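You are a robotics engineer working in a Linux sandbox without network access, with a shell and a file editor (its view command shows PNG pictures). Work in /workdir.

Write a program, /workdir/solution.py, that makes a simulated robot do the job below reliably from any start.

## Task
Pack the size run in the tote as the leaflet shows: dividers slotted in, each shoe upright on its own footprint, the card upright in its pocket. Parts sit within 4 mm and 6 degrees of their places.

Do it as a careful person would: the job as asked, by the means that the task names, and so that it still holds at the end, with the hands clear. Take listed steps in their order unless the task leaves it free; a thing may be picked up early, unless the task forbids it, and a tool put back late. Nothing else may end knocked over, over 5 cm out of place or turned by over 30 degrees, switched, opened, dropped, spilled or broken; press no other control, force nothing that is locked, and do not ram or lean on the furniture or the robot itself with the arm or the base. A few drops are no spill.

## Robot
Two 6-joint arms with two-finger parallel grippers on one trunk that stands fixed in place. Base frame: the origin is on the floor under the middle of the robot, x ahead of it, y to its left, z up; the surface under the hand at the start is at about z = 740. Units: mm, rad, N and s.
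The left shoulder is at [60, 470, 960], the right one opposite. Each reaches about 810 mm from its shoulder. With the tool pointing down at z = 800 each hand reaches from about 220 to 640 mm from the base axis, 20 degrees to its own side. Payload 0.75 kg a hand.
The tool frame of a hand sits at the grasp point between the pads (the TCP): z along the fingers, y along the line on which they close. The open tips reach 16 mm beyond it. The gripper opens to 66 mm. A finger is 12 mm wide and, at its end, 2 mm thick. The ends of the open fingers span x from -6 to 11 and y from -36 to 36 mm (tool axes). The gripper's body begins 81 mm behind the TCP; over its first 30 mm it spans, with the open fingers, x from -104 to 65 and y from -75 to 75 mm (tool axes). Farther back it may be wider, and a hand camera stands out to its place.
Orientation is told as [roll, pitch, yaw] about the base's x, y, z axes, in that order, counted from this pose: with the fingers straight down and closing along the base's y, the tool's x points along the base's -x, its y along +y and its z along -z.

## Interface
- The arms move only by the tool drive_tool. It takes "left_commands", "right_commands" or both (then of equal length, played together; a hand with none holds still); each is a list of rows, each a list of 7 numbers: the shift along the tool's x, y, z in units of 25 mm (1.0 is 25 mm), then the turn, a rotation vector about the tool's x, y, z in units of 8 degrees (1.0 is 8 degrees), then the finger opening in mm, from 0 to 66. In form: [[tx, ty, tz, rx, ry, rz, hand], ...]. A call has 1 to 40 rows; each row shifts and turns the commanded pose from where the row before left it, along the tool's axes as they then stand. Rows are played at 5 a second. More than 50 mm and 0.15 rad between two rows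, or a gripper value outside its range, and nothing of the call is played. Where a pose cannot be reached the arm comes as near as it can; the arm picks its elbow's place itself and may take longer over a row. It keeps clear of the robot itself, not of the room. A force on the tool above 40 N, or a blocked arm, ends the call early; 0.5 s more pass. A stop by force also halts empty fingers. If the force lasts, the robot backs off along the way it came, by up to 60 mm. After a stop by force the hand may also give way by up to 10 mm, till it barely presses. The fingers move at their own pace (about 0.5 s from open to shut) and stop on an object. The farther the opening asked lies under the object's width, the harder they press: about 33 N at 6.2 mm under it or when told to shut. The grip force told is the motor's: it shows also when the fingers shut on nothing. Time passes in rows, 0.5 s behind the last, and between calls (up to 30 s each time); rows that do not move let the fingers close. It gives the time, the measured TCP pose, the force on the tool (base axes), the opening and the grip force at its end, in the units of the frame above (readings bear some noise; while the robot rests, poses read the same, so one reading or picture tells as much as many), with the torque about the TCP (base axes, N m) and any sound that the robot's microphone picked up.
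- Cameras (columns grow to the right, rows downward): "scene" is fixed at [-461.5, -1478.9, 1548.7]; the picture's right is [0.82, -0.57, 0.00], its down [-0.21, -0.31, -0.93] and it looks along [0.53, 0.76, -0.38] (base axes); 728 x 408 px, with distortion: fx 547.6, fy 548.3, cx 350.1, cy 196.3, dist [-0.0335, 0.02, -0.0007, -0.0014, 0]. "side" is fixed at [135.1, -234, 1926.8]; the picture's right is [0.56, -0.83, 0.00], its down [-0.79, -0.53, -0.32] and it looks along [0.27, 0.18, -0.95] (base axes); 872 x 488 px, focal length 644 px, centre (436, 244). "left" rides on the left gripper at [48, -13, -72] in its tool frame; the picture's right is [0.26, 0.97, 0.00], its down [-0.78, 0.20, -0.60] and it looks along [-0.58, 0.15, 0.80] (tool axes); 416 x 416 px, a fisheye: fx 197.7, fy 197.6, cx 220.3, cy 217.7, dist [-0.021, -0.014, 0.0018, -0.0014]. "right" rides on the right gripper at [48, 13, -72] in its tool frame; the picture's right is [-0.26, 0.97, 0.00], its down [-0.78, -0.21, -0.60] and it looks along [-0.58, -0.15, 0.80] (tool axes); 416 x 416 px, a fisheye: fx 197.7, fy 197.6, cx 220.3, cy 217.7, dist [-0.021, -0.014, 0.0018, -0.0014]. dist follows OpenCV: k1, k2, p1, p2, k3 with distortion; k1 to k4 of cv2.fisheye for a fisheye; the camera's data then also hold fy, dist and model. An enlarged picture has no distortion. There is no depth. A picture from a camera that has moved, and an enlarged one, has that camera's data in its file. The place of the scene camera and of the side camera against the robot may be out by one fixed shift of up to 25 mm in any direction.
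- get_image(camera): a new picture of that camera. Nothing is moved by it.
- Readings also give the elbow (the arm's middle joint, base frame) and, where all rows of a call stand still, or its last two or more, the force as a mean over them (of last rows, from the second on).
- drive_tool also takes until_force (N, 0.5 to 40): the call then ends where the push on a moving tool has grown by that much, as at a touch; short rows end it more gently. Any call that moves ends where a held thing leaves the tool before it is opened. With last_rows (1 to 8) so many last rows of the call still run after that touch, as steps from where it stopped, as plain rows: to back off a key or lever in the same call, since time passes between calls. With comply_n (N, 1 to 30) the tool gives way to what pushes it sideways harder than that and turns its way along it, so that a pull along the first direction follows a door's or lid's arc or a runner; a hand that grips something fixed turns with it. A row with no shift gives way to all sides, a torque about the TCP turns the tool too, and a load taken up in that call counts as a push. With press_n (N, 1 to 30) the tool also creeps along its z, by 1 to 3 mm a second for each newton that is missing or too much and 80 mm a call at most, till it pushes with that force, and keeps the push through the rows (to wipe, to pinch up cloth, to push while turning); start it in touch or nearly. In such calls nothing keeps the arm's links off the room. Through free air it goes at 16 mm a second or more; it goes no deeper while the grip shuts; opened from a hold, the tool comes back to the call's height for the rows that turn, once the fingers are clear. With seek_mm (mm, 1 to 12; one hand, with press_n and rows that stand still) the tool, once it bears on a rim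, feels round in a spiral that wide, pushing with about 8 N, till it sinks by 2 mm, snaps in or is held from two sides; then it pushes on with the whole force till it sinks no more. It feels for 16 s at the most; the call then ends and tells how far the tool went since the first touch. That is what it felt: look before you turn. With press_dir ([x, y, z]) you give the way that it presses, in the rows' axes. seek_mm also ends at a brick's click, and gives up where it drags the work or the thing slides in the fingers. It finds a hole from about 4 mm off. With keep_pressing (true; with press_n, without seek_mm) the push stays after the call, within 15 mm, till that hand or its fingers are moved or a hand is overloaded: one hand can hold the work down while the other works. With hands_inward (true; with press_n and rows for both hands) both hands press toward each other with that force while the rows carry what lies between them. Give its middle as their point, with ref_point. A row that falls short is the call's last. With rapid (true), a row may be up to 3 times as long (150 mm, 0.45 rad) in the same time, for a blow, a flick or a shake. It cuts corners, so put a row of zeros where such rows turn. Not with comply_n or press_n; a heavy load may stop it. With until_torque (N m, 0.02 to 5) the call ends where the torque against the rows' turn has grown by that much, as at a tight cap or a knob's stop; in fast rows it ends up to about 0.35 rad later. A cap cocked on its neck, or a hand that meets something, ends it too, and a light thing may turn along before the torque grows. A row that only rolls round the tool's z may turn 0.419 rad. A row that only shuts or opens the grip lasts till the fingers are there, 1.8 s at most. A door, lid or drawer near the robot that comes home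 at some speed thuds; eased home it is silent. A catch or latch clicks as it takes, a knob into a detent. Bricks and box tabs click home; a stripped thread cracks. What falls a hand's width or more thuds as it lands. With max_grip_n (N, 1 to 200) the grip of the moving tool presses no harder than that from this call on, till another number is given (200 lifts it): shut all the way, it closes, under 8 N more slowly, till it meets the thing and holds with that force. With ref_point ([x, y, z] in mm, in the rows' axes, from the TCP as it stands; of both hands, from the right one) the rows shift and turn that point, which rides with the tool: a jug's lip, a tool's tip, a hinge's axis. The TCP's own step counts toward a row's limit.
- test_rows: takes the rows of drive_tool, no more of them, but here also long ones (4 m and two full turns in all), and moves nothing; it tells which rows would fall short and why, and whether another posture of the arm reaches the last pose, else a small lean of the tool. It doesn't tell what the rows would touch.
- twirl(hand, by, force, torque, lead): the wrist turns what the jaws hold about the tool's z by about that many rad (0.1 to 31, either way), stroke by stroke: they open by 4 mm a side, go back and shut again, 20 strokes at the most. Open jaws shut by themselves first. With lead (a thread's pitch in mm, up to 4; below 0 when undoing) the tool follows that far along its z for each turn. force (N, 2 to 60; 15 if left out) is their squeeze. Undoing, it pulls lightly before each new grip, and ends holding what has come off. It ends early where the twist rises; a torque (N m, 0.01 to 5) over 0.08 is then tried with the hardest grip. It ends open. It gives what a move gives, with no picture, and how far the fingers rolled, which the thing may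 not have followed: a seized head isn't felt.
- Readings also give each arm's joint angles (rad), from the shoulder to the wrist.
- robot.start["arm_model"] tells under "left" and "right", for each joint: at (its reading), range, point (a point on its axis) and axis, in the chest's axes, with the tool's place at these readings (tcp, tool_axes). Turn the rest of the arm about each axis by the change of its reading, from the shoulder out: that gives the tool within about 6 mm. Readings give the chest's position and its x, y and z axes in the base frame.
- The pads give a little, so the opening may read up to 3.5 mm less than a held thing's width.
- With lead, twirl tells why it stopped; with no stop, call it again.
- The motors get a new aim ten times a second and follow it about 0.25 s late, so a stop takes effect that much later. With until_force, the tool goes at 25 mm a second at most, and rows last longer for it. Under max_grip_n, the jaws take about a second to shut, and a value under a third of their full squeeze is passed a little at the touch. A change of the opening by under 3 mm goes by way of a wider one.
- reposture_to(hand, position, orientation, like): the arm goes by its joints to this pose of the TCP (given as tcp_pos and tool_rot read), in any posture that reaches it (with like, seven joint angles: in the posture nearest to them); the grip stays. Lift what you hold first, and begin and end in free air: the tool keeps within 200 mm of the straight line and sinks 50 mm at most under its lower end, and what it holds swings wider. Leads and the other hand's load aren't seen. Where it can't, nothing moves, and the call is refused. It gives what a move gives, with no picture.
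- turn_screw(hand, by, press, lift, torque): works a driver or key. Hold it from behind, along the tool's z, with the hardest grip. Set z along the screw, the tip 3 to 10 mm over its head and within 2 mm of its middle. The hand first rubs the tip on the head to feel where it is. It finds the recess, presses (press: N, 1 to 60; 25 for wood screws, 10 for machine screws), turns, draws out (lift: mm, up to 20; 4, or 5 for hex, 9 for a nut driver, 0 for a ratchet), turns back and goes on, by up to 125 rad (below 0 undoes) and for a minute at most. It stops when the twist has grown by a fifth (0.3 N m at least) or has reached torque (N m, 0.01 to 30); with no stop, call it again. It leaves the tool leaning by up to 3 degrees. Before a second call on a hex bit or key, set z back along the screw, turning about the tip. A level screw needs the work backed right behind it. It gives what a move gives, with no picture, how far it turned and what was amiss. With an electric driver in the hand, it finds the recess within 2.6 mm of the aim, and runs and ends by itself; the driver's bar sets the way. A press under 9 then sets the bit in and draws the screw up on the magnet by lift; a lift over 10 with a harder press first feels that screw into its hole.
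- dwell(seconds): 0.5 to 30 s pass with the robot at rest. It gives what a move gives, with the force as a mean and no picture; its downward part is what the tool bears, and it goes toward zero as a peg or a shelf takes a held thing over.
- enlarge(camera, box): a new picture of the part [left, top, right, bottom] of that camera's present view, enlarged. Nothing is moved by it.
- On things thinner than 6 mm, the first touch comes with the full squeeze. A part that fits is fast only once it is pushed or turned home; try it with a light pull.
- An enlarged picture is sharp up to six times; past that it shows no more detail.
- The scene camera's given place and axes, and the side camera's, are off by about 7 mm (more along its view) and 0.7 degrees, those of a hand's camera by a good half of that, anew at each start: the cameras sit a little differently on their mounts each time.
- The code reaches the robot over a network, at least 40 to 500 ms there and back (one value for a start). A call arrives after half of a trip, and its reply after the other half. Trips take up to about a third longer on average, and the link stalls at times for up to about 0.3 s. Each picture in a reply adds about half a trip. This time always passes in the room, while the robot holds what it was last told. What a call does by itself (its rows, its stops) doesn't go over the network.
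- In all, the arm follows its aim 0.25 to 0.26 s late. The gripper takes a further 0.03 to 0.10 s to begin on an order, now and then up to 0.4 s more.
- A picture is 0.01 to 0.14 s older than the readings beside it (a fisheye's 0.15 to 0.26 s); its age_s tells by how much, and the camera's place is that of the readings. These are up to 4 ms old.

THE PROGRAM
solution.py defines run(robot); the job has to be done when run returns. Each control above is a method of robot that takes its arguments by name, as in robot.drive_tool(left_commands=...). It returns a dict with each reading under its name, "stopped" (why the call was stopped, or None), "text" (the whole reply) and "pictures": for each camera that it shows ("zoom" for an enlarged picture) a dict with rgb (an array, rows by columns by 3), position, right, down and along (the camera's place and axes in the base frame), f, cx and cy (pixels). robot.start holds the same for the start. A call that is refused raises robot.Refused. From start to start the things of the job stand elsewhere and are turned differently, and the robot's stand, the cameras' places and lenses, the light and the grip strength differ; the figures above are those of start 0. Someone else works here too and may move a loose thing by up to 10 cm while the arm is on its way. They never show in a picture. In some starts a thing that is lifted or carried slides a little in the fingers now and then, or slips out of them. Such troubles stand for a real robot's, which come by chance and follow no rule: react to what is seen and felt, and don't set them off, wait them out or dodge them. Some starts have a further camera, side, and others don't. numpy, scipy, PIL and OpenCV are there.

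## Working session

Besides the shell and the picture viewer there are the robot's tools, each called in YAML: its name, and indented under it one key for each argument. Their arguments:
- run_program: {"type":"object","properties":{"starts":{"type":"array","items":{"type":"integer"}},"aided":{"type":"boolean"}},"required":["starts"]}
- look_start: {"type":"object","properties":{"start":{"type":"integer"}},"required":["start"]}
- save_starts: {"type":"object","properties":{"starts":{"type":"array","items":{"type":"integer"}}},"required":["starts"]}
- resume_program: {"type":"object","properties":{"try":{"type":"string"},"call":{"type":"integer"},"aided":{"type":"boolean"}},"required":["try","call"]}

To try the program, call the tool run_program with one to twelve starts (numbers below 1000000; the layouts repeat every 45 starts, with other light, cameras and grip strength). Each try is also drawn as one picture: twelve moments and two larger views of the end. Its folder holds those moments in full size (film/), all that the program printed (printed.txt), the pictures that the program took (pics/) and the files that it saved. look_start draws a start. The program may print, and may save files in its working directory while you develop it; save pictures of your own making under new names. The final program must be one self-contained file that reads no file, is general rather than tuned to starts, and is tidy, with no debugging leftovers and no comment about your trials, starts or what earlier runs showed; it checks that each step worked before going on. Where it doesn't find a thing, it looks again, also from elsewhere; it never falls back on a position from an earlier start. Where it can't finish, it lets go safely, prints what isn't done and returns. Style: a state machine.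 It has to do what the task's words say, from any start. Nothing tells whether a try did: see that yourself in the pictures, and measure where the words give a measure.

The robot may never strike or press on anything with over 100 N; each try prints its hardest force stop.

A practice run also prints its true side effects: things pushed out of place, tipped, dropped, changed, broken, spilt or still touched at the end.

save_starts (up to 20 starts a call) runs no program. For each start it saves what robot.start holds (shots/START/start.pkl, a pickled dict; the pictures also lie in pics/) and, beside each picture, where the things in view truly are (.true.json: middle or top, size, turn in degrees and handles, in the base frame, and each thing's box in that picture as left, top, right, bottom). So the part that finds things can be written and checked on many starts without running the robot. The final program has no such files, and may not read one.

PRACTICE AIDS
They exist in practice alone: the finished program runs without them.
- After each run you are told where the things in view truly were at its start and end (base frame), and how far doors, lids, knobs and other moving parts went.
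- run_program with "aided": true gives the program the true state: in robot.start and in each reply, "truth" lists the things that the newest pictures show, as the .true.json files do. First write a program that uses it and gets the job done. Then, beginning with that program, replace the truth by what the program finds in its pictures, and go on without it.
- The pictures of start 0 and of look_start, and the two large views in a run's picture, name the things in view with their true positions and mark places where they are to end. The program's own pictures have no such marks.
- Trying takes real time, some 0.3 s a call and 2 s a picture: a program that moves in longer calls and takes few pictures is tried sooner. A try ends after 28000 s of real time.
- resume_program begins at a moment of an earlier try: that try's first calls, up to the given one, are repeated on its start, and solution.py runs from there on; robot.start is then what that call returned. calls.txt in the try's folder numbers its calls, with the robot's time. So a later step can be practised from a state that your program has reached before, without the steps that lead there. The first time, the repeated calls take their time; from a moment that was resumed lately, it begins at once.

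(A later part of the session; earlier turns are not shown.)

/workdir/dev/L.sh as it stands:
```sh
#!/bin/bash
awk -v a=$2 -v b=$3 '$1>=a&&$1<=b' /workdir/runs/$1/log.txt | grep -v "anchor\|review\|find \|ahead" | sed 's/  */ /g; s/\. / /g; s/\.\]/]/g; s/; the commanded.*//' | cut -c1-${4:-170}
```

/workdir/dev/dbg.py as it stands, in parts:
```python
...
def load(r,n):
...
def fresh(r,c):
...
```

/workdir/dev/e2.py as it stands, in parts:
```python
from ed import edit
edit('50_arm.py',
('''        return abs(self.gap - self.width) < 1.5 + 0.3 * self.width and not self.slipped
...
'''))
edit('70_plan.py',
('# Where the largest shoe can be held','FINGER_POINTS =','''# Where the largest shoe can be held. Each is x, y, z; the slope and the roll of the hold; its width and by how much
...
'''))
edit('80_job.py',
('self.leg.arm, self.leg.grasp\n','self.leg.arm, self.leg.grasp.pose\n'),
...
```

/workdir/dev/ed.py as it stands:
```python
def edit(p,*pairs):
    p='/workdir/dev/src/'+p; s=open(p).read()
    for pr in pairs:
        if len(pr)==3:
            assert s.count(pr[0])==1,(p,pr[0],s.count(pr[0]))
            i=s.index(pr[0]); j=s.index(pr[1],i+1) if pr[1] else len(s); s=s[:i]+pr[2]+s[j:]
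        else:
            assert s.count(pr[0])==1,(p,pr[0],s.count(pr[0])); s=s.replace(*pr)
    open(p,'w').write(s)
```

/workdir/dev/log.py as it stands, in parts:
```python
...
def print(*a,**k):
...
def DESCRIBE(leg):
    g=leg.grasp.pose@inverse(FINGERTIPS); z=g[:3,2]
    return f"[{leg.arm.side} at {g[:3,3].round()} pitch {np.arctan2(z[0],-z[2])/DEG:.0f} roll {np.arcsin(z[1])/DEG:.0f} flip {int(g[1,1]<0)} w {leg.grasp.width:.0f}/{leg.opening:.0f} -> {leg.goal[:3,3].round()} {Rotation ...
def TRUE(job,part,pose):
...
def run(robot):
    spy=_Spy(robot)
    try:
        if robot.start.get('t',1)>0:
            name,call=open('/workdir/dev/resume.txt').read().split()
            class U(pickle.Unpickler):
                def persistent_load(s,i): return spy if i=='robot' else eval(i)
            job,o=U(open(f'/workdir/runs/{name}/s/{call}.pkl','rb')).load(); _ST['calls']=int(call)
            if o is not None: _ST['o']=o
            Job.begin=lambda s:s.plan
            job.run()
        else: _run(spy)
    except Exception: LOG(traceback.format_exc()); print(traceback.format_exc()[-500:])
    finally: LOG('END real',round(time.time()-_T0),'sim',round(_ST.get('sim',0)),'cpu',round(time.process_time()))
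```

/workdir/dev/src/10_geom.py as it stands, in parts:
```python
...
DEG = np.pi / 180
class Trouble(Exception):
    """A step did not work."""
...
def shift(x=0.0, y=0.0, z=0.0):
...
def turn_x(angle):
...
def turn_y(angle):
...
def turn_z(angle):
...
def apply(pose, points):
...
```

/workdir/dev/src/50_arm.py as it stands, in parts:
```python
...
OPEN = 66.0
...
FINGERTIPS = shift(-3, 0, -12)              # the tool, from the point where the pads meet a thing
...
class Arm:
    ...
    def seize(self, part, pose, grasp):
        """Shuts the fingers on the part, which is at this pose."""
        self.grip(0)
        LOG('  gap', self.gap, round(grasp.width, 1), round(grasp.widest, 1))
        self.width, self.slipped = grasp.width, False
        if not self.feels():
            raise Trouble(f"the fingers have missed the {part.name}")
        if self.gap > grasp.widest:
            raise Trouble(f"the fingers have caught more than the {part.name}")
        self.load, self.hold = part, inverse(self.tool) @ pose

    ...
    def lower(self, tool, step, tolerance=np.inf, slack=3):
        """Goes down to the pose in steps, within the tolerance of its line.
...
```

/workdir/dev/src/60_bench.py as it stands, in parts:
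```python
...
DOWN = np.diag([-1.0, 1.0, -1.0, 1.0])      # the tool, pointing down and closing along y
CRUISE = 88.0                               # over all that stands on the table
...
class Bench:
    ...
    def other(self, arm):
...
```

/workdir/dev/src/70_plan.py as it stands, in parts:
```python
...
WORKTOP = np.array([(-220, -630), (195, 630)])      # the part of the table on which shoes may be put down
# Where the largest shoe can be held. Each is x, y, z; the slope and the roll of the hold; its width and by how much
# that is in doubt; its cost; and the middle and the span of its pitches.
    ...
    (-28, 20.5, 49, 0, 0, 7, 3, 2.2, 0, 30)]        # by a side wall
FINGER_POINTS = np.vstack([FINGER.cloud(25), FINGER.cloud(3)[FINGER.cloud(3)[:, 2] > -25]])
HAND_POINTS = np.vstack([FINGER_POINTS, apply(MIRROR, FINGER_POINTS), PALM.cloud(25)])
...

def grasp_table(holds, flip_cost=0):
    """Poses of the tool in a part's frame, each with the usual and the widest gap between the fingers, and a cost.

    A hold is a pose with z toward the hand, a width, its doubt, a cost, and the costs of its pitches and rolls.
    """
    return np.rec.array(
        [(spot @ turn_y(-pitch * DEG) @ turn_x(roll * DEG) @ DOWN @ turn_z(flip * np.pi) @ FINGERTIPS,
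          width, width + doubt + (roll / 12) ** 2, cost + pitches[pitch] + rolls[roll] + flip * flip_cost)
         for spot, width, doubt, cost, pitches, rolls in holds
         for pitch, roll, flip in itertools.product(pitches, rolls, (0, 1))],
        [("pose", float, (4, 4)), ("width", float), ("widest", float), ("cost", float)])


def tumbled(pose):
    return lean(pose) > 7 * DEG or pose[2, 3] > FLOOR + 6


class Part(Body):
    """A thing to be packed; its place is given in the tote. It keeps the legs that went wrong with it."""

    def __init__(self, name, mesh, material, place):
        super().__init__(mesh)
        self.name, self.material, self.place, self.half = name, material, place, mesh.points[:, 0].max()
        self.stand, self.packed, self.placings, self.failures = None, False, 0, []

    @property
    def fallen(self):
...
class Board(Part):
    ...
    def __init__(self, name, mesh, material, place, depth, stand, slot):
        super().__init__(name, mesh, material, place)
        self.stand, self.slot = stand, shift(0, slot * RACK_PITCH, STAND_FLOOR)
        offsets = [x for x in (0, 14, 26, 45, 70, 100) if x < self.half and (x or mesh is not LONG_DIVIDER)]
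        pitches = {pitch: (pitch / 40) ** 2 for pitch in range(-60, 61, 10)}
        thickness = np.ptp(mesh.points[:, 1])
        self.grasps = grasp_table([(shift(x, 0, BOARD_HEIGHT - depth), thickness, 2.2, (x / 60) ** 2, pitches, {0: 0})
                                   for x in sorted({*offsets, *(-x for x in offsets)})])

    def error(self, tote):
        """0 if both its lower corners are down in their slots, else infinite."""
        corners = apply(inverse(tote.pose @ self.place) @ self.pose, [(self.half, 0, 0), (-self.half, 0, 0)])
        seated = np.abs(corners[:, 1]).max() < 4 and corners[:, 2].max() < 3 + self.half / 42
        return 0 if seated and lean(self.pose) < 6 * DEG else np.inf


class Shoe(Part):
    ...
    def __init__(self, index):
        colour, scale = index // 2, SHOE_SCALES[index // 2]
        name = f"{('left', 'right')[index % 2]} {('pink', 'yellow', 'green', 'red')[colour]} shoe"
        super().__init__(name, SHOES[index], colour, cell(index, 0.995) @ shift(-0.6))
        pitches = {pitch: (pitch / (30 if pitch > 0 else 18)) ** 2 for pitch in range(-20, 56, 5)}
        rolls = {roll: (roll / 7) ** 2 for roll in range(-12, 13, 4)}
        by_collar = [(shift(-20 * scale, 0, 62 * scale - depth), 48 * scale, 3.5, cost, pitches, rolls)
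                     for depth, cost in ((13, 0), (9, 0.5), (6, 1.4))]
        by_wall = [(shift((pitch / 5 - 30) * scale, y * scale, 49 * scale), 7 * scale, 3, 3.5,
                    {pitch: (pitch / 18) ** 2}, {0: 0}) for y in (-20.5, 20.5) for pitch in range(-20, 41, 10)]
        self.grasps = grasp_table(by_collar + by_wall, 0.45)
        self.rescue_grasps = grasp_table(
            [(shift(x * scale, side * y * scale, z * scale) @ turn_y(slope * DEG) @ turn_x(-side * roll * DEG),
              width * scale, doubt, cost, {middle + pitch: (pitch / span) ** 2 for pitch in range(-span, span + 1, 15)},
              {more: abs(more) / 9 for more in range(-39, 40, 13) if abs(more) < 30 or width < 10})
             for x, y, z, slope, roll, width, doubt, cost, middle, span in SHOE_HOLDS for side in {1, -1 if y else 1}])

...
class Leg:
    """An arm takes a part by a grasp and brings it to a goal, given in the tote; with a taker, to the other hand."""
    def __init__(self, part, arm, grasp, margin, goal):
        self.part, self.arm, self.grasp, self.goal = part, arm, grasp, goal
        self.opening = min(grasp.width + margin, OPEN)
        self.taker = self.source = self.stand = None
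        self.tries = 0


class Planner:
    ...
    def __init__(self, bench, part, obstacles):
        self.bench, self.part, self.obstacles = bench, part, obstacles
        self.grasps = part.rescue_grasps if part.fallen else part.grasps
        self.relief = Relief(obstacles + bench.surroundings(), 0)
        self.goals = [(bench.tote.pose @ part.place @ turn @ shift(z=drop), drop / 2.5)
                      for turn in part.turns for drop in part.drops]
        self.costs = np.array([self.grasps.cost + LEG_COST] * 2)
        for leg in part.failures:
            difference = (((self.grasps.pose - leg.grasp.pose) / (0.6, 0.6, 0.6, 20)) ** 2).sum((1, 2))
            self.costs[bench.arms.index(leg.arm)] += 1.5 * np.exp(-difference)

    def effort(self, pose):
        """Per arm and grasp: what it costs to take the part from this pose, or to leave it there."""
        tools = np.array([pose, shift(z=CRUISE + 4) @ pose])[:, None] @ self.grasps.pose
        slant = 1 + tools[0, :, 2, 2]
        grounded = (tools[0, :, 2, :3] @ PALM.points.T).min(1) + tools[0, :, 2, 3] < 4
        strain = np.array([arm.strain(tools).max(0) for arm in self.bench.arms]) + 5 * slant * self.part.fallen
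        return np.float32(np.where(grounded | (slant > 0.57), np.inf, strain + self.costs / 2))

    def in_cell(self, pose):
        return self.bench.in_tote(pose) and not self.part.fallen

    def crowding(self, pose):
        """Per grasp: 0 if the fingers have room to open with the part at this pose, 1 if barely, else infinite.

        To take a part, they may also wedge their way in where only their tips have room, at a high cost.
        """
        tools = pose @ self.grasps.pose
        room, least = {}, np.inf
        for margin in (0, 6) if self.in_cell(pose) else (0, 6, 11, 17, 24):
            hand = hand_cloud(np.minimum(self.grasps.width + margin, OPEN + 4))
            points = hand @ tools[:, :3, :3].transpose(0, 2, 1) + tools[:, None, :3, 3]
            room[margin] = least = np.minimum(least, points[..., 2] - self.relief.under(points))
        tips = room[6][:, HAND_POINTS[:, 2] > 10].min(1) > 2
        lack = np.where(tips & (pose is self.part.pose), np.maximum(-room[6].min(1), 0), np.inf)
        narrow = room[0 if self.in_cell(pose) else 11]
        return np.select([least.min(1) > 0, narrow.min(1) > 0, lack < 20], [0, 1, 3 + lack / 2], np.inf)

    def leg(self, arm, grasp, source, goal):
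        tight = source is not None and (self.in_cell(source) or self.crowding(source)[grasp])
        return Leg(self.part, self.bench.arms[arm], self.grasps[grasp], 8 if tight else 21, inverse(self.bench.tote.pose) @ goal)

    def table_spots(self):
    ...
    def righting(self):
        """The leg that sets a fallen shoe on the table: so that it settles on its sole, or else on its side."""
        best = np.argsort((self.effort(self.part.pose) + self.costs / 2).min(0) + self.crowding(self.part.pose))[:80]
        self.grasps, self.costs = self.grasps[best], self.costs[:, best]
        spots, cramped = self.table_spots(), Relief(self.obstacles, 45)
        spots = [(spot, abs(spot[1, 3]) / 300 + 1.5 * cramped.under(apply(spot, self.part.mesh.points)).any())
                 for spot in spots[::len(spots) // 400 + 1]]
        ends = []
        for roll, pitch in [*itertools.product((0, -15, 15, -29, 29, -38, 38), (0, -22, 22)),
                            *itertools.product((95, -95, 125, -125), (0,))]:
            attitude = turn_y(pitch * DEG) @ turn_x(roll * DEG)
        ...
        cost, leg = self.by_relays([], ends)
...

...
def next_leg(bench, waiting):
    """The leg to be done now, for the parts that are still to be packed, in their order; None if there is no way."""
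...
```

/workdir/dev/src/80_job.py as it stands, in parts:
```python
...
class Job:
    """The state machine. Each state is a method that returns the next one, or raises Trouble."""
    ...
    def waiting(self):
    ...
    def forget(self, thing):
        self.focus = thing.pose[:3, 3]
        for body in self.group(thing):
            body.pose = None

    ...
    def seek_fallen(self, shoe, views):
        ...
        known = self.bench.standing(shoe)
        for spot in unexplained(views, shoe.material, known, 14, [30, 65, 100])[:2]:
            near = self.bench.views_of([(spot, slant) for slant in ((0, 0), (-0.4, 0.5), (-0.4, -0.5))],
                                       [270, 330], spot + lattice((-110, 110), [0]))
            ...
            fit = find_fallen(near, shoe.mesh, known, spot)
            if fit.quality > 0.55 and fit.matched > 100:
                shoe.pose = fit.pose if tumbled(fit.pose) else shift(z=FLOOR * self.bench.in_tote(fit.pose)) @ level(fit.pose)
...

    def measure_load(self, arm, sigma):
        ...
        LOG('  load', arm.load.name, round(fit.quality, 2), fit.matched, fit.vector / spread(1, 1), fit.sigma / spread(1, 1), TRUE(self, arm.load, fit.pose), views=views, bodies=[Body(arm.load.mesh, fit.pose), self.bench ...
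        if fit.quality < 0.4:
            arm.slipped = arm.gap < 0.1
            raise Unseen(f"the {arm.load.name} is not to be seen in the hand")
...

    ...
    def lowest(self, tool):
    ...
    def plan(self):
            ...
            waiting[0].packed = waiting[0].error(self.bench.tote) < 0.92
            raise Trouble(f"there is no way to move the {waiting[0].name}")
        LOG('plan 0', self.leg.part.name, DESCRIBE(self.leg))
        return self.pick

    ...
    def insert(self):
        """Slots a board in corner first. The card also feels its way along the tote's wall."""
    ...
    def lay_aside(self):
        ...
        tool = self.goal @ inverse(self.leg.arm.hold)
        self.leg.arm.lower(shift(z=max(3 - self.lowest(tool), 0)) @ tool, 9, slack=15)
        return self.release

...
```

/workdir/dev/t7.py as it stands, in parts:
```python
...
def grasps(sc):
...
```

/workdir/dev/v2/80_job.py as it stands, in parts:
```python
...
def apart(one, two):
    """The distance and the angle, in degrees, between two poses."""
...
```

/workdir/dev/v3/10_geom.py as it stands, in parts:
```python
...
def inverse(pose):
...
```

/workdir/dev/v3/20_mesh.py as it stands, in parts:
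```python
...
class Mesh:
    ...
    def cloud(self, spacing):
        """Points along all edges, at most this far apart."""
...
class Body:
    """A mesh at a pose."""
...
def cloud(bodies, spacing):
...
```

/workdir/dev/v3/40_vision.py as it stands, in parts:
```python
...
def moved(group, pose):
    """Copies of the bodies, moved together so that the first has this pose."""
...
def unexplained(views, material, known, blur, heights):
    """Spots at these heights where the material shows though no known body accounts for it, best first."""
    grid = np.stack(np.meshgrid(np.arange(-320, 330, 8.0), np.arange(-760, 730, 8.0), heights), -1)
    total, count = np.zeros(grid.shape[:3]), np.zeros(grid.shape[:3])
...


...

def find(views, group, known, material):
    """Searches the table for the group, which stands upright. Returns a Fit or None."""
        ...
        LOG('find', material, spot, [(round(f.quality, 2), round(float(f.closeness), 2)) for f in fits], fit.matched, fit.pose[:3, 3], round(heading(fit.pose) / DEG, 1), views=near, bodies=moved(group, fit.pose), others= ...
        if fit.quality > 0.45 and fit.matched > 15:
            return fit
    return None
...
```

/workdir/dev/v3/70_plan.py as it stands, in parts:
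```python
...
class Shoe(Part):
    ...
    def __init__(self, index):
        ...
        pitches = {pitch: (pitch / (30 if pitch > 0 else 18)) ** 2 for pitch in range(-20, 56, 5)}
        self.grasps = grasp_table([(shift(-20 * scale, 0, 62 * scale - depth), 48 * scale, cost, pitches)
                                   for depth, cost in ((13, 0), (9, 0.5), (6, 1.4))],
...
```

View /workdir/tmp/a.png

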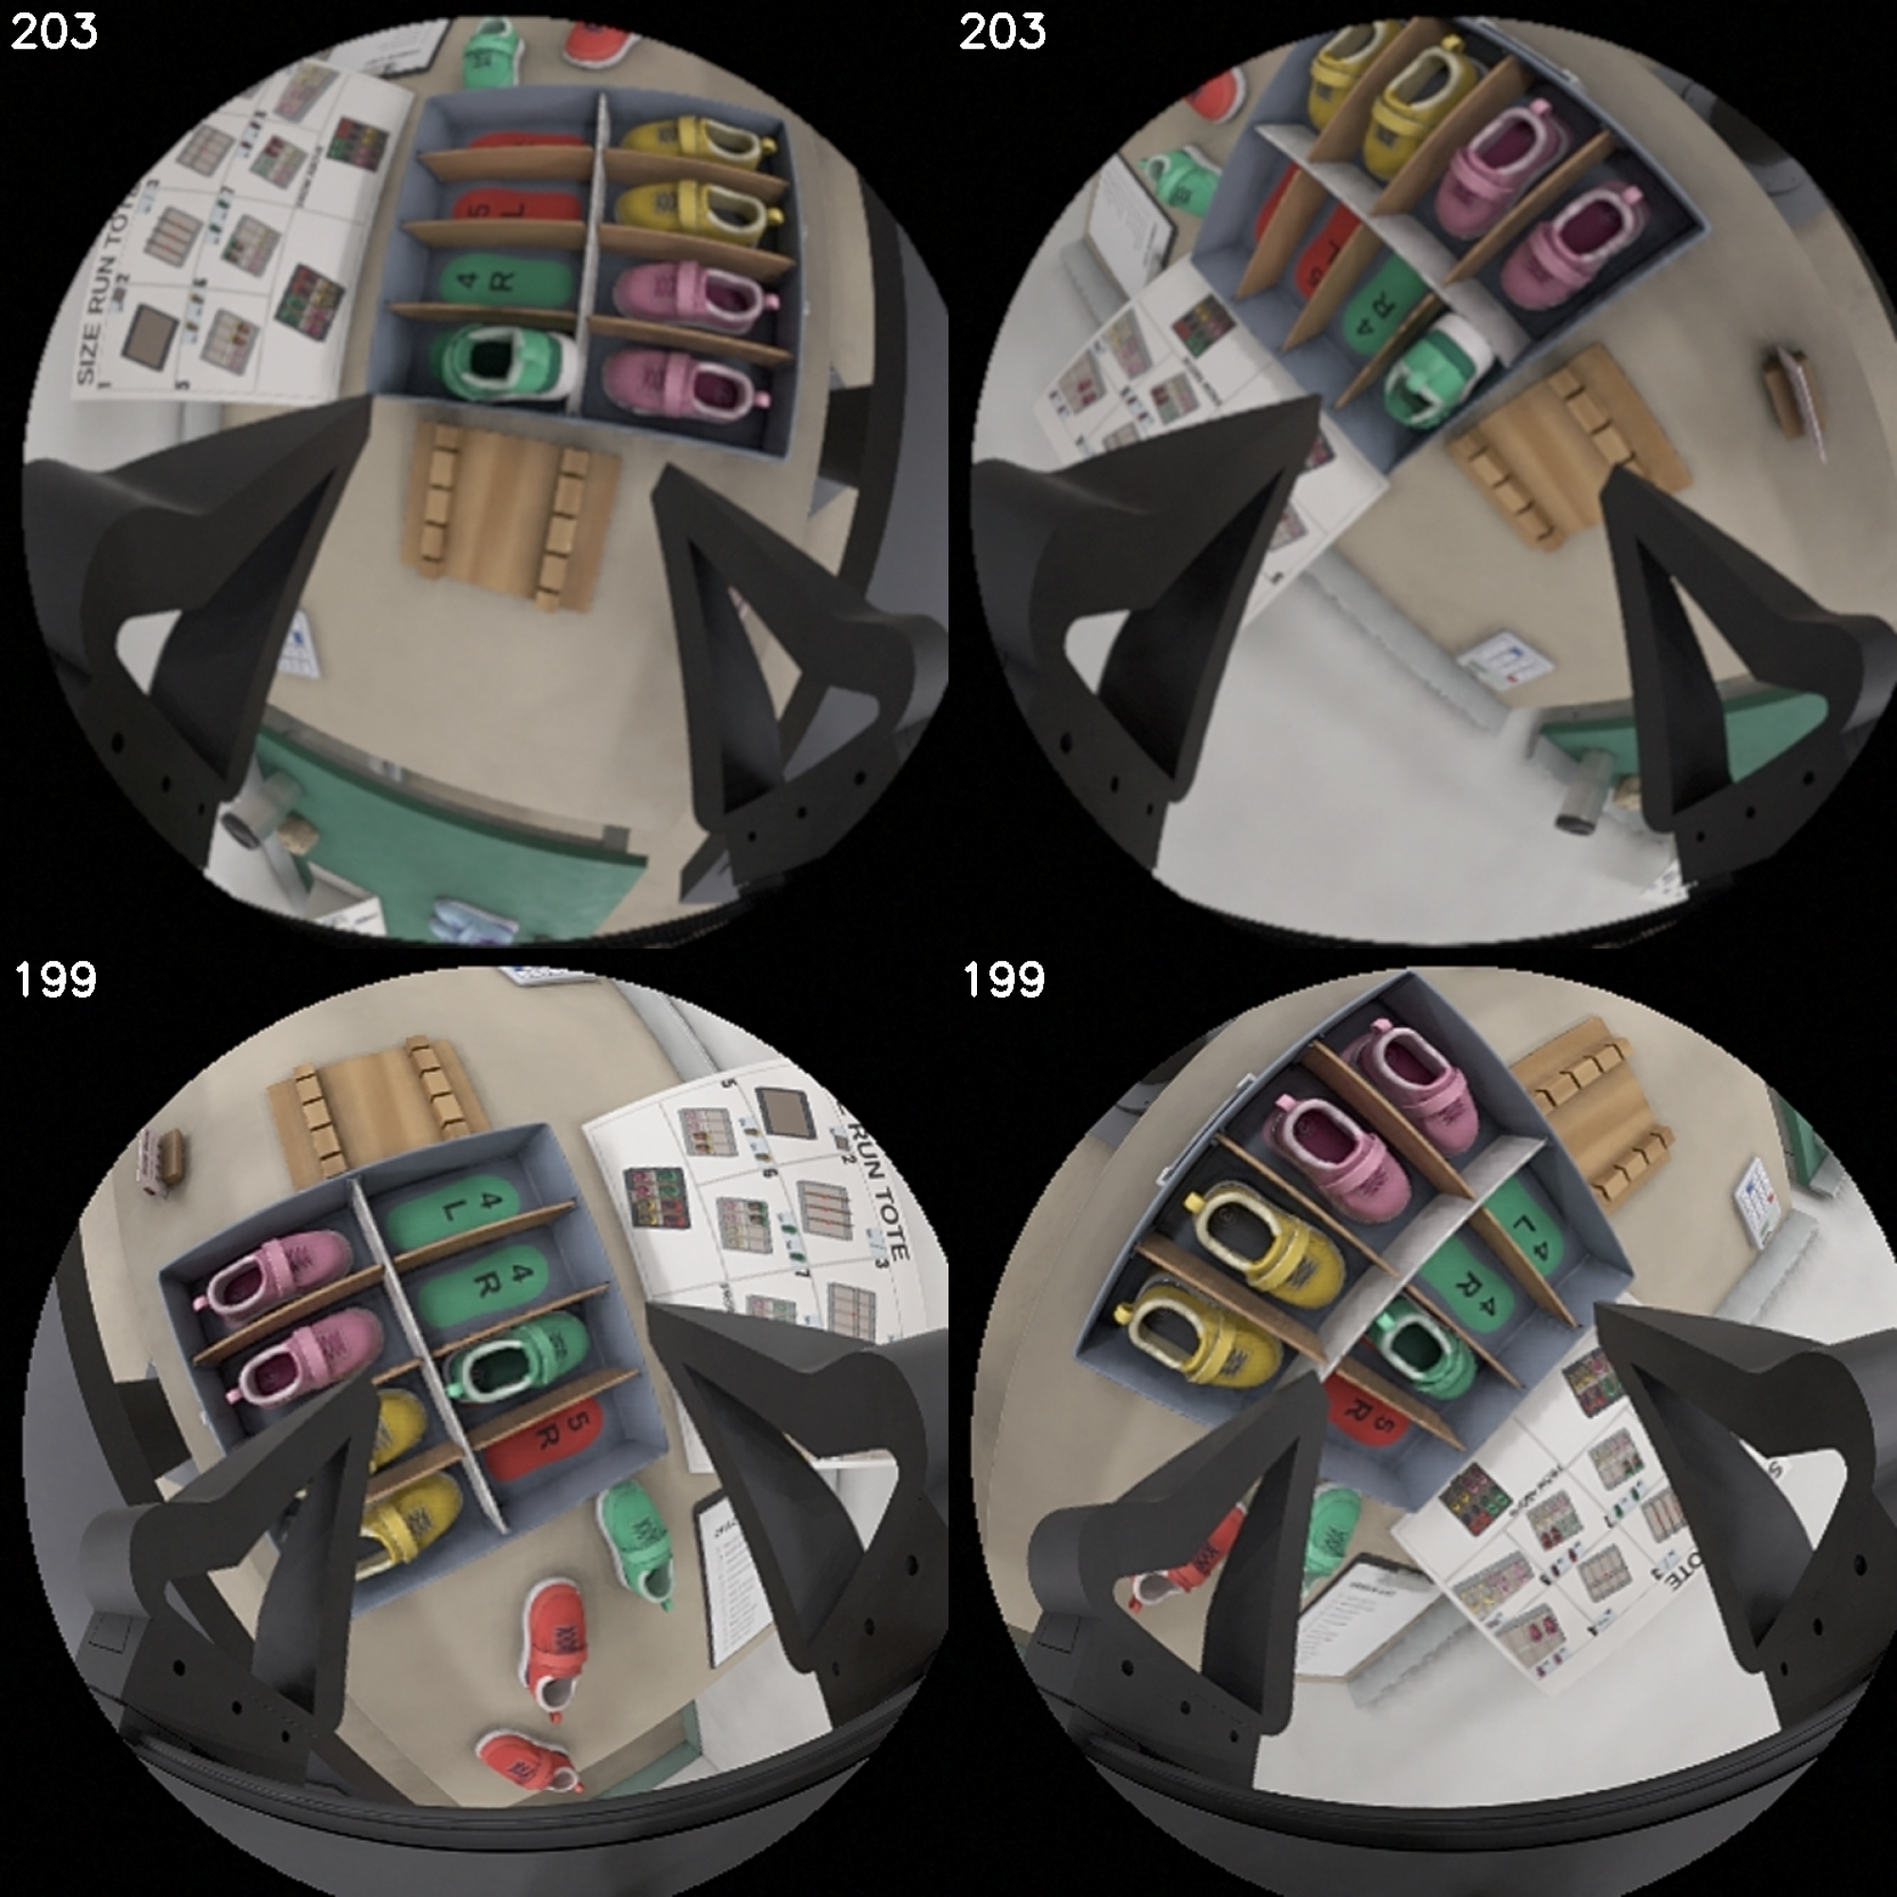

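```bash
cd /workdir/dev && for a in "457 680" "895 1010" "1084 1215"; do ./L.sh 027_start54 $a 230 | grep "plan 0\|gap\| load\|TROUBLE\|lies" | sed 's/ shoe//; s/\] \[[0-9. ]*\] est/] est/; s/plan 0//' | cut -c1-170; done
```

```text
457 648s lies right red 0.72 True est [109.6 417.9 28.5] 3.4 91.5 true [109.5 420 29 ] -90.0 90 
457 648s  right red [left at [48 -9 22] pitch 38 roll 70 flip 0 w 38/59 -> [ 90 495 8] [-150 -0 -15] ] 
476 686s gap 46.2 38.0 51.2 
484 703s load right red 0.55 243 [-1.58 -1.41 -2.06 0.66 0.13 -0.18] est [ 99.3 480.7 133.2] -142.6 29.7 true [100.5 480 133 ] 219.0 31 [v84]
512 748s lies right red 0.7 True est [119.8 450.2 27.9] -146.4 91.2 true [121.5 450 29 ] 120.0 90 
512 748s  right red [left at [48 -9 22] pitch 38 roll 70 flip 0 w 38/59 -> [ 90 495 8] [-150 -0 -15] ] 
530 787s gap 42.1 38.0 51.2 
538 810s load right red 0.62 275 [ 3.7 5.15 5.64 -10.68 1.22 3.76] est [ 93.2 480.5 137.5] -147.1 25.8 true [ 93.5 481 139 ] 214.0 26 [v90]
568 855s lies right red 0.86 True est [120.8 448.9 28 ] -146.8 91.3 true [121.5 448 29 ] 120.0 90 
568 855s  right red [left at [27 -7 27] pitch -10 roll 77 flip 1 w 50/66 -> [ 90 495 8] [-90 0 -15] ] 
583 888s gap 55.6 50.0 63.2 
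591 910s load right red 0.64 202 [ -3.14 8.04 2.02 -13.75 -5.89 1.76] est [107.4 500.3 130.6] -86.0 29.2 true [108.5 502 131 ] -88.0 29 [v96]
621 954s lies right red 0.77 True est [143.7 501 31.7] -85.4 91.2 true [145.5 501 29 ] 182.0 90 
621 954s  right red [left at [48 -9 22] pitch -10 roll 90 flip 1 w 38/59 -> [ 90 495 16] [-90 0 -29] ] 
635 992s gap 40.5 38.0 50.0 
643 1016s load right red 0.67 179 [-0.54 3.63 3.25 -3.27 -3.72 0.37] est [109.6 496.6 138.1] -87.6 32.4 true [111.5 498 139 ] -89.0 32 [v102]
665 1046s  right red [left at [-20 0 49] pitch 5 roll 4 flip 0 w 48/66 -> [-86 122 4] [-0 0 0] ] 
678 1072s gap 48.3 48.0 51.6 
895 1406s lies right pink 0.8 True est [ 107.9 -474 25.7] 20.2 90.2 true [ 109.5 -475 25 ] 110.0 90 
895 1406s  right pink [right at [40 7 18] pitch 18 roll -60 flip 0 w 32/40 -> [-181 -335 7] [-90 0 15] ] 
919 1443s TROUBLE the right hand meets something on its way down 
926 1450s  right pink [right at [40 7 18] pitch 18 roll -60 flip 1 w 32/40 -> [-181 -335 7] [-90 0 15] ] 
954 1483s TROUBLE the right hand meets something on its way down 
961 1492s  right pink [right at [-36 14 25] pitch 0 roll -77 flip 1 w 46/66 -> [ 88 -535 7] [150 0 15] ] 
976 1512s gap 49.4 45.8 58.9 
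1001 1545s  right pink [right at [-17 0 39] pitch 0 roll 0 flip 1 w 40/61 -> [-87 40 4] [0 0 0] ] 
1084 1664s lies left yellow 0.77 True est [-86.2 400.8 25.7] -14.9 89.3 true [-87.5 401 27 ] 265.0 89 
1084 1664s  left yellow [left at [43 -8 20] pitch -10 roll 64 flip 1 w 34/55 -> [ 90 415 7] [180 0 -15] ] 
1103 1698s gap 45.0 33.7 50.4 
1104 1699s TROUBLE the left arm was stopped: stopped in row 5 (left hand): the held thing left the tool
1122 1726s lies left yellow 0.77 True est [-101.5 391.8 25.3] -2.3 88.9 true [-102.5 392 27 ] -82.0 89 
1122 1726s  left yellow [left at [43 -8 20] pitch -10 roll 64 flip 1 w 34/55 -> [ 90 415 7] [180 0 -15] ] 
1138 1759s gap 44.5 33.7 50.4 
1139 1760s TROUBLE the left arm was stopped: stopped in row 5 (left hand): the held thing left the tool
1157 1788s lies left yellow 0.82 True est [-101.1 375.1 27.4] 7.0 107.1 true [-101.5 375 28 ] 164.0 106 
1157 1788s  left yellow [left at [43 -8 20] pitch 55 roll 58 flip 1 w 34/55 -> [ 90 415 7] [180 0 -15] ] 
1183 1830s gap 44.4 33.7 46.9 
1190 1846s load left yellow 0.76 333 [-0.8 2.77 3.99 2.08 -2.32 2.2 ] est [ 90.7 408.8 130.9] -177.4 14.0 true [ 90.5 407 133 ] 181.0 13 [v172]
1211 1874s  left yellow [left at [-18 0 42] pitch 0 roll -4 flip 0 w 43/64 -> [-90 255 0] [90 0 0] ] 
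```

```bash
cd /workdir/dev && for a in "491 497" "547 553" "600 606" "651 657" "908 919" ; do ./L.sh 027_start54 $a 130 | grep -v "=="; echo; done
```

```text
491 713s lower 9 stray 0.4 lag -0.9 [-2.8 -0.5 2.3] 37.6 
492 714s lower 0 stray 0.6 lag 0.4 [-4.7 -2 2.6] 37.6 

547 820s lower 7 stray 0.9 lag 0.9 [-3.2 -0.8 3.8] 41.1 
548 821s lower 0 stray 0.6 lag 0.7 [-4.2 -1.5 2.8] 41.1 

600 919s lower 7 stray 1.0 lag 1.2 [-2.8 0.9 3.3] 47.4 
601 919s lower 0 stray 0.5 lag -0.5 [-1.5 -0.3 2.9] 47.4 

651 1023s lower 23 stray 1.4 lag 0.7 [-3.4 1.2 3 ] 39.7 
652 1024s lower 16 stray 0.3 lag -0.5 [-2.9 2.6 4.1] 39.7 
653 1025s lower 8 stray 1.0 lag 0.5 [-2.6 0.6 3.3] 39.7 
654 1026s lower 0 stray 1.0 lag -0.4 [-3.6 0.2 3.6] 39.7 

908 1434s lower 10 stray 2.1 lag 2.9 [ 1.3 -1.6 6 ] 39.7 
909 1434s lower 6 stray 7.6 lag 5.0 [ 8.4 -1.9 12 ] 40.7 
911 1436s settle 0.8 14.3 [12.3 -5.3 -3.4] 
912 1437s settle 1.9 15.1 [-10.3 3.7 2 ] 
913 1438s lower 8 stray 4.8 lag 6.1 [ 7.6 -2.8 10 ] 40.2 
915 1439s settle 0.7 19.0 [ 0.1 -1.4 -2.1] 
916 1440s settle 3.6 19.8 [-9.7 3.4 1.6] 
917 1441s settle 1.2 17.3 [-1.6 0.5 0.5] 
918 1442s lower 9 stray 4.4 lag 4.0 [ 8.1 -3.2 8.3] 39.8 
919 1443s TROUBLE the right hand meets something on its way down 
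```

```bash
cd /workdir/dev && cat > e3.py <<'E'
from ed import edit
edit('40_vision.py',
('np.arange(-320, 330, 8.0), np.arange(-760, 730, 8.0)','np.arange(-264, 290, 8.0), np.arange(-648, 650, 8.0)'),
('''        if fit.quality > 0.45 and fit.matched > 15:
''','''        if fit.quality > 0.45 and fit.matched > 15 and not taken(moved(group, fit.pose)[0], known):
'''),
('''def find(views''','''def taken(body, known):
    """Whether a known body of the same kind already accounts for this one."""
    return any(np.array_equal(other.mesh.materials, body.mesh.materials)
               and np.linalg.norm(other.middle - body.middle) < 35 for other in known)


def find(views'''))
edit('50_arm.py',
('round(grasp.widest, 1)','round(grasp.span, 1)'),
('if self.gap > grasp.widest:','if self.gap > grasp.span + 4:'),
('self.load, self.hold = part, inverse(self.tool) @ pose','self.load, self.hold = part, inverse(self.tool @ inverse(grasp.pose) @ grasp.held) @ pose'))
edit('70_plan.py',
('# Where the largest shoe can be held','FINGER_POINTS =','''# Where the largest shoe can be held when it has fallen. Each is x, y, z; the slope and the roll of the hold;
# its width and its cost; and the middle and the range of its pitches.
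SHOE_HOLDS = [
    (-20, 0, 46, 0, 0, 48, 0, 30, 60),      # across the collar,
    (-44, 0, 32, 0, 0, 49, 1, 90, 90),      # the heel,
    (-22, 0, 12, 0, 0, 52, 1, 180, 60),     # the waist
    (60, 0, 16, 0, 0, 54, 3, -90, 90),      # and the toe;
    (48, 9, 22, 10, 90, 38, 1, 0, 45),      # from the sole to the top;
    (27, 7, 27, 10, 90, 50, 1.5, 0, 45),
    (-43, 17, 30, 0, 90, 55, 2, 0, 45),
    (62, 7, 20, 5, 90, 30, 3.5, 0, 45),
    (-28, 20.5, 49, 0, 0, 7, 2.2, 0, 30)]   # by a side wall
# A grasp: the tool's pose in the part's frame and the gap between the fingers as they meet the part; the same
# when the part has settled in them; and a cost.
GRASP = [("pose", float, (4, 4)), ("span", float), ("held", float, (4, 4)), ("width", float), ("cost", float)]
'''),
('def grasp_table(','def tumbled','''def grasp_table(holds, flip_cost=0):
    """Grasps for these holds: each a pose with z toward the hand, a width, a cost, and costs by pitch and by roll."""
    rows = []
    for spot, width, cost, pitches, rolls in holds:
        for pitch, roll, flip in itertools.product(pitches, rolls, (0, 1)):
            pose = spot @ turn_y(-pitch * DEG) @ turn_x(roll * DEG) @ DOWN @ turn_z(flip * np.pi) @ FINGERTIPS
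            rows.append((pose, width, pose, width, cost + pitches[pitch] + rolls[roll] + flip * flip_cost))
    return np.rec.array(rows, GRASP)


def varied(grasps, mesh):
    """The grasps, also begun askew or off centre, for where there is little room."""
    rows = []
    for grasp, roll in itertools.product(grasps, range(-39, 40, 13)):
        pose = grasp.pose @ inverse(FINGERTIPS) @ turn_x(roll * DEG) @ FINGERTIPS
        x, y, z = apply(inverse(pose), mesh.cloud(4)).T
        y = y[(z < 16) & (np.abs(x - 3) < 10 - 0.3 * z) & (np.abs(y) < 0.7 * grasp.width + 8)]
        if np.ptp(y) < OPEN - 3 and (abs(roll) < 30 or grasp.width < 10):
            rows += [(pose @ shift(y=(y.min() + y.max()) / 2 + offset), np.ptp(y), grasp.held, grasp.width,
                      grasp.cost + abs(roll) / 7 + abs(offset) / 2) for offset in (0, -3, 3)]
    return np.rec.array(rows, GRASP)


'''),
('thickness, 2.2, (x / 60)','thickness, (x / 60)'),
('48 * scale, 3.5, cost','48 * scale, cost'),
('7 * scale, 3, 3.5,','7 * scale, 3.5,'),
('''              width * scale, doubt, cost,''','''
    def error(self, tote):
        """How far''','''              width * scale, cost, {middle + by: (by / reach) ** 2 for by in range(-reach, reach + 1, 15)}, {0: 0})
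             for x, y, z, slope, roll, width, cost, middle, reach in SHOE_HOLDS for side in {1, -1 if y else 1}])
'''),
('min(grasp.width + margin, OPEN)','min(grasp.span + margin, OPEN)'),
('part.rescue_grasps if part.fallen','varied(part.rescue_grasps, part.mesh) if part.fallen'),
('''    def effort(self, pose):''','''    def tools(self, pose):
        return pose @ (self.grasps.pose if pose is self.part.pose else self.grasps.held)

    def effort(self, pose):'''),
('np.array([pose, shift(z=CRUISE + 4) @ pose])[:, None] @ self.grasps.pose','np.array([shift(), shift(z=CRUISE + 4)])[:, None] @ self.tools(pose)'),
('''        tools = pose @ self.grasps.pose
        room, least = {}, np.inf''','''        tools, room, least = self.tools(pose), {}, np.inf'''),
('self.grasps.width + margin, OPEN + 4','self.grasps.span + margin, OPEN + 4'),
('''        best = np.argsort((self.effort''','        spots, cramped','''        self.keep(self.effort(self.part.pose).min(0) < np.inf)
        self.keep(np.argsort((self.effort(self.part.pose) + self.costs / 2).min(0) + self.crowding(self.part.pose))[:100])
'''),
('''    def in_cell(self''','''    def keep(self, choice):
        self.grasps, self.costs = self.grasps[choice], self.costs[:, choice]

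    def in_cell(self'''),
('''        tight = source is not None and (self.in_cell(source) or self.crowding(source)[grasp])
        return Leg(self.part, self.bench.arms[arm], self.grasps[grasp], 8 if tight else 21, inverse(self.bench.tote.pose) @ goal)
''','''        crowding = 0 if source is None else 2 if self.in_cell(source) else self.crowding(source)[grasp]
        return Leg(self.part, self.bench.arms[arm], self.grasps[grasp], {0: 21, 1: 10}.get(crowding, 8),
                   inverse(self.bench.tote.pose) @ goal)
'''),
('''None, False, 0, []
''','''None, False, 0, []
        self.lost_at = None
'''))
edit('80_job.py',
('        self.focus = thing.pose[:3, 3]\n','        self.focus = thing.lost_at = thing.middle\n'),
('''        for spot in unexplained(views, shoe.material, known, 14, [30, 65, 100])[:2]:
''','''        spots = list(unexplained(views, shoe.material, known, 14, [30, 65, 100])[:4])
        if shoe.lost_at is not None:
            close = [np.linalg.norm((spot - shoe.lost_at)[:2]) < 200 for spot in spots]
            spots = [spots[index] for index in np.argsort(np.logical_not(close), kind="stable")]
            spots.insert(min(sum(close), 1), np.r_[shoe.lost_at[:2], 50])
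        for spot in spots[:3]:
'''),
('if fit.quality > 0.55 and fit.matched > 100:','if fit.quality > 0.55 and fit.matched > 100 and not taken(Body(shoe.mesh, fit.pose), known):'),
('''< 0.92
            raise Trouble(f"there is no way''','''< 0.92
            if not waiting[0].packed:
                self.forget(waiting[0])
            raise Trouble(f"there is no way'''),
('''        self.leg.arm.lower(shift(z=max(3 - self.lowest(tool), 0)) @ tool, 9, slack=15)
''','''        self.leg.arm.lower(tool if self.lowest(tool) > 2 else self.goal @ self.leg.grasp.held, 9, slack=15)
'''),
('''        if fit.quality < 0.4:
            arm.slipped''','''        if fit.quality < 0.4 or fit.matched < 15:
            arm.slipped'''))
E
python3 e3.py && sed -i 's/w {leg.grasp.width:.0f}/w {leg.grasp.width:.0f}\/{leg.grasp.span:.0f}/' log.py && cat > t34.py <<'E'
from dbg import *
import dbg
dbg.LOG=lambda *a,**k: print(a[2],end=' ') if 'righting' in a[0] else 0
for r,cs in (('024_start51',(433,785,905)),('024_start53',(810,899,953,1204)),('024_start59',(544,)),('027_start54',(457,779,895,1084)),('027_start57',(740,1059,1475,1542,1700,1796))):
    for c in cs:
        job=fresh(r,c); t=time.time(); leg=next_leg(job.bench,job.waiting)
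        print(r[-2:],c,leg and (leg.part.name[:-5],DESCRIBE(leg),round(np.arccos(-(leg.part.pose@leg.grasp.pose)[2,2])/DEG),round(apart(leg.grasp.pose,leg.grasp.held)[1])),round(time.time()-t,1))
E
python3 t34.py 2>&1 | sed 's/  */ /g; s/\. / /g; s/\.\]/]/g'
```

```text
7.2 51 433 ('left green', '[right at [-26 -15 46] pitch -15 roll 0 flip 1 w 7/16/37 -> [ 119 -575 -0] [-150 -0 0] ]', 14, 0) 2.1
7.4 51 785 ('left pink', '[right at [-23 13 41] pitch -15 roll 0 flip 0 w 6/14/35 -> [ -91 -254 0] [180 0 0] ]', 44, 0) 2.1
13.6 51 905 ('right pink', '[right at [-23 17 41] pitch 15 roll -39 flip 0 w 6/13/34 -> [ -93 -255 0] [180 0 0] ]', 53, 39) 2.5
19.6 53 810 ('right pink', '[right at [40 -8 19] pitch 122 roll 70 flip 1 w 32/32/40 -> [ 150 -256 13] [-90 -0 -29] ]', 25, 13) 2.8
19.4 53 899 ('right pink', '[right at [-36 -15 23] pitch 65 roll 58 flip 1 w 46/50/60 -> [-181 -334 30] [-90 22 -29] ]', 37, 13) 2.5
19.2 53 953 ('right pink', '[right at [-36 -14 26] pitch -28 roll 60 flip 1 w 46/52/62 -> [-151 -374 13] [-150 -0 -29] ]', 30, 26) 3.0
11.5 53 1204 ('left yellow', '[left at [43 -8 19] pitch -10 roll 90 flip 0 w 34/38/59 -> [-84 497 14] [119 -0 -29] ]', 7, 0) 2.8
9.5 59 544 ('right pink', '[right at [50 0 13] pitch -30 roll 0 flip 1 w 45/47/66 -> [-151 -335 0] [-30 0 -0] ]', 50, 0) 2.9
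11.6 54 457 ('right red', '[left at [48 -9 21] pitch -10 roll 90 flip 1 w 38/42/63 -> [ 90 495 16] [-90 0 -29] ]', 5, 0) 2.0
8.6 54 779 ('left pink', '[right at [50 -0 13] pitch -30 roll 0 flip 0 w 45/47/66 -> [-181 -335 0] [-90 0 0] ]', 35, 0) 2.3
11.9 54 895 ('right pink', '[right at [-36 14 27] pitch 0 roll -90 flip 0 w 46/49/66 -> [-181 -335 13] [-90 0 29] ]', 5, 0) 2.5
11.2 54 1084 ('left yellow', '[left at [43 -8 19] pitch -10 roll 90 flip 0 w 34/38/59 -> [ 90 415 14] [180 0 -29] ]', 6, 0) 6.5
6.8 57 740 ('right red', '[left at [-20 -0 46] pitch -15 roll 0 flip 1 w 48/49/59 -> [-119 575 -0] [180 0 0] ]', 28, 0) 2.1
11.4 57 1059 ('right pink', '[right at [-23 17 41] pitch 15 roll -26 flip 1 w 6/11/21 -> [ 90 -255 0] [0 0 0] ]', 31, 26) 4.2
12.3 57 1475 ('left red', '[right at [-28 20 49] pitch 15 roll -26 flip 0 w 7/13/23 -> [ 92 -255 -0] [0 0 0] ]', 47, 26) 6.6
22.0 57 1542 ('left red', '[right at [46 11 14] pitch 55 roll -58 flip 0 w 38/52/60 -> [ -2 -255 16] [179 0 29] ]', 29, 13) 5.4
23.2 57 1700 ('left red', '[right at [46 11 14] pitch 55 roll -58 flip 0 w 38/52/60 -> [ -1 -255 16] [179 -0 29] ]', 36, 13) 7.0
12.1 57 1796 ('left red', '[right at [-43 17 32] pitch 90 roll -75 flip 1 w 55/59/66 -> [ -3 -255 16] [179 0 29] ]', 18, 0) 6.6
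```

```bash
cd /workdir/dev && python3 - <<'E'
from ed import edit
edit('70_plan.py',('''            rows += [(pose @ shift(y=(y.min() + y.max()) / 2 + offset), np.ptp(y), grasp.held, grasp.width,
                      grasp.cost + abs(roll) / 7 + abs(offset) / 2) for offset in (0, -3, 3)]
''','''            cost = grasp.cost + abs(roll) / 9 + abs(np.ptp(y) - grasp.width) / 5
            rows += [(pose @ shift(y=(y.min() + y.max()) / 2 + offset), np.ptp(y), grasp.held, grasp.width,
                      cost + abs(offset) / 2) for offset in (0, -3, 3)]
'''))
s=open('log.py').read()
s=s.replace("            Job.begin=lambda s:s.plan\n","""            Job.begin=lambda s:s.plan
            import types
            new=Job(types.SimpleNamespace(start=pickle.load(open('/workdir/shots/0/start.pkl','rb')),Refused=KeyError))
            for a,b in zip(job.parts+job.bench.arms+[job,job.bench],new.parts+new.bench.arms+[new,new.bench]):
                for k,v in vars(b).items():
                    if 'grasps' in k or k=='failures' or not hasattr(a,k): setattr(a,k,v)
""").replace("name,call=open('/workdir/dev/resume.txt').read().split()","name,call=[l.split() for l in open('/workdir/dev/resume.txt') if l.split()[0].split('_')[1]==os.getcwd().split('_')[-1]][0]")
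open('log.py','w').write(s)
E
cat > x_res.py <<'E'
_plan=Job.plan
def plan(self): return _plan(self) if any(p.pose is None or p.fallen for p in self.waiting) else None
Job.plan=plan
E
printf "027_start57 1475\n024_start53 810\n024_start51 905\n027_start54 1421\n" > resume.txt; ./build.sh dev/x_res.py
```

```text
2137 solution.py
```

resume_program:
  try: "027_start57"
  call: 1475
  aided: true

```text
start 57: the program ran to its end; ended at 2127 s after 35 calls; force stops 0; side effects: none; picture: runs/028_start57/film.png
truly, at the start (base frame, mm): brown divider middle [558.0, 217.0, 776.0], turned 1.0 degrees; brown divider middle [557.0, 253.0, 776.0], turned 1.0 degrees; brown divider middle [557.0, 289.0, 776.0], turned 1.0 degrees; white divider middle [556.0, 325.0, 776.0], turned 1.0 degrees; pink shoe middle [412.0, -329.0, 771.0], turned -77.0 degrees; pink shoe middle [609.0, -233.0, 771.0], turned -86.0 degrees; yellow shoe middle [363.0, 433.0, 773.0], turned 161.0 degrees; yellow shoe middle [559.0, -486.0, 773.0], turned 120.0 degrees; green shoe middle [415.0, -231.0, 775.0], turned -88.0 degrees; green shoe middle [593.0, -318.0, 775.0], turned 88.0 degrees; red shoe middle [391.0, -500.0, 778.0], turned 34.0 degrees; red shoe middle [536.0, 488.0, 777.0], turned -63.0 degrees; size run card middle [320.0, 231.0, 776.0], turned -73.0 degrees; shoe strap middle [386.0, -493.0, 796.0], turned to -0.0 degrees (shut 0.0, open 110.0); shoe strap middle [552.0, -490.0, 790.0], turned to -0.0 degrees (shut 0.0, open 110.0); shoe strap middle [360.0, 425.0, 790.0], turned to -0.0 degrees (shut 0.0, open 110.0)
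truly, at the end (base frame, mm): brown divider middle [493.0, -80.0, 774.0], turned -180.0 degrees; brown divider middle [493.0, 1.0, 774.0], turned 0.0 degrees; brown divider middle [493.0, 82.0, 774.0], turned 0.0 degrees; white divider middle [493.0, 2.0, 774.0], turned -90.0 degrees; pink shoe middle [406.0, 123.0, 775.0], turned -90.0 degrees; pink shoe middle [406.0, 43.0, 775.0], turned -89.0 degrees; yellow shoe middle [406.0, -40.0, 777.0], turned -90.0 degrees; yellow shoe middle [405.0, -121.0, 777.0], turned -90.0 degrees; green shoe middle [579.0, 124.0, 779.0], turned -90.0 degrees; green shoe middle [580.0, 41.0, 779.0], turned -90.0 degrees; red shoe middle [586.0, -254.0, 778.0], turned -90.0 degrees; red shoe middle [615.0, -575.0, 777.0], turned -60.0 degrees; size run card middle [320.0, 231.0, 776.0], turned -73.0 degrees; shoe strap middle [594.0, -253.0, 796.0], turned to -0.0 degrees (shut 0.0, open 110.0); shoe strap middle [413.0, -121.0, 794.0], turned to -0.0 degrees (shut 0.0, open 110.0); shoe strap middle [414.0, -40.0, 794.0], turned to -0.0 degrees (shut 0.0, open 110.0)
truly, parts that move: shoe strap turns from 0 (shut) to 110 (open) degrees: -0 at the start, -0 to -0 on the way, -0 at the end; shoe strap turns from 0 (shut) to 110 (open) degrees: -0 at the start, -0 to -0 on the way, -0 at the end; shoe strap turns from 0 (shut) to 110 (open) degrees: -0 at the start, -0 to -0 on the way, -0 at the end; shoe strap turns from 0 (shut) to 110 (open) degrees: -0 at the start, -0 to -0 on the way, -0 at the end; shoe strap turns from 0 (shut) to 110 (open) degrees: -0 at the start, -0 to -0 on the way, -0 at the end; shoe strap turns from 0 (shut) to 110 (open) degrees: -0 at the start, -0 to -0 on the way, -0 at the end; shoe strap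 turns from 0 (shut) to 110 (open) degrees: -0 at the start, -0 to -0 on the way, -0 at the end; shoe strap turns from 0 (shut) to 110 (open) degrees: -0 at the start, -0 to -0 on the way, -0 at the end
```

```bash
cd /workdir/dev && ./L.sh 028_start57 0 9999 230 | grep "plan 0\|gap\| load\|TROUBLE\|lies\|Error" | sed 's/ shoe//; s/\] \[[0-9. ]*\] est/] est/; s/plan 0//' | cut -c1-150 | head -50
```

```text
1475 0s  left red [right at [-28 20 49] pitch 15 roll -26 flip 0 w 7/13/23 -> [ 92 -255 -0] [0 0 0] ] 
1487 2101s gap 12.3 7.0 13.1 
1494 2112s load left red 0.89 400 [ 1.04 1.92 -4.5 -0.01 -0.17 -0.13] est [ 90.7 -252.2 121.4] -0.3 0.2 true [ 90.5 -254 122 ] 0.0 0 [v2]
```

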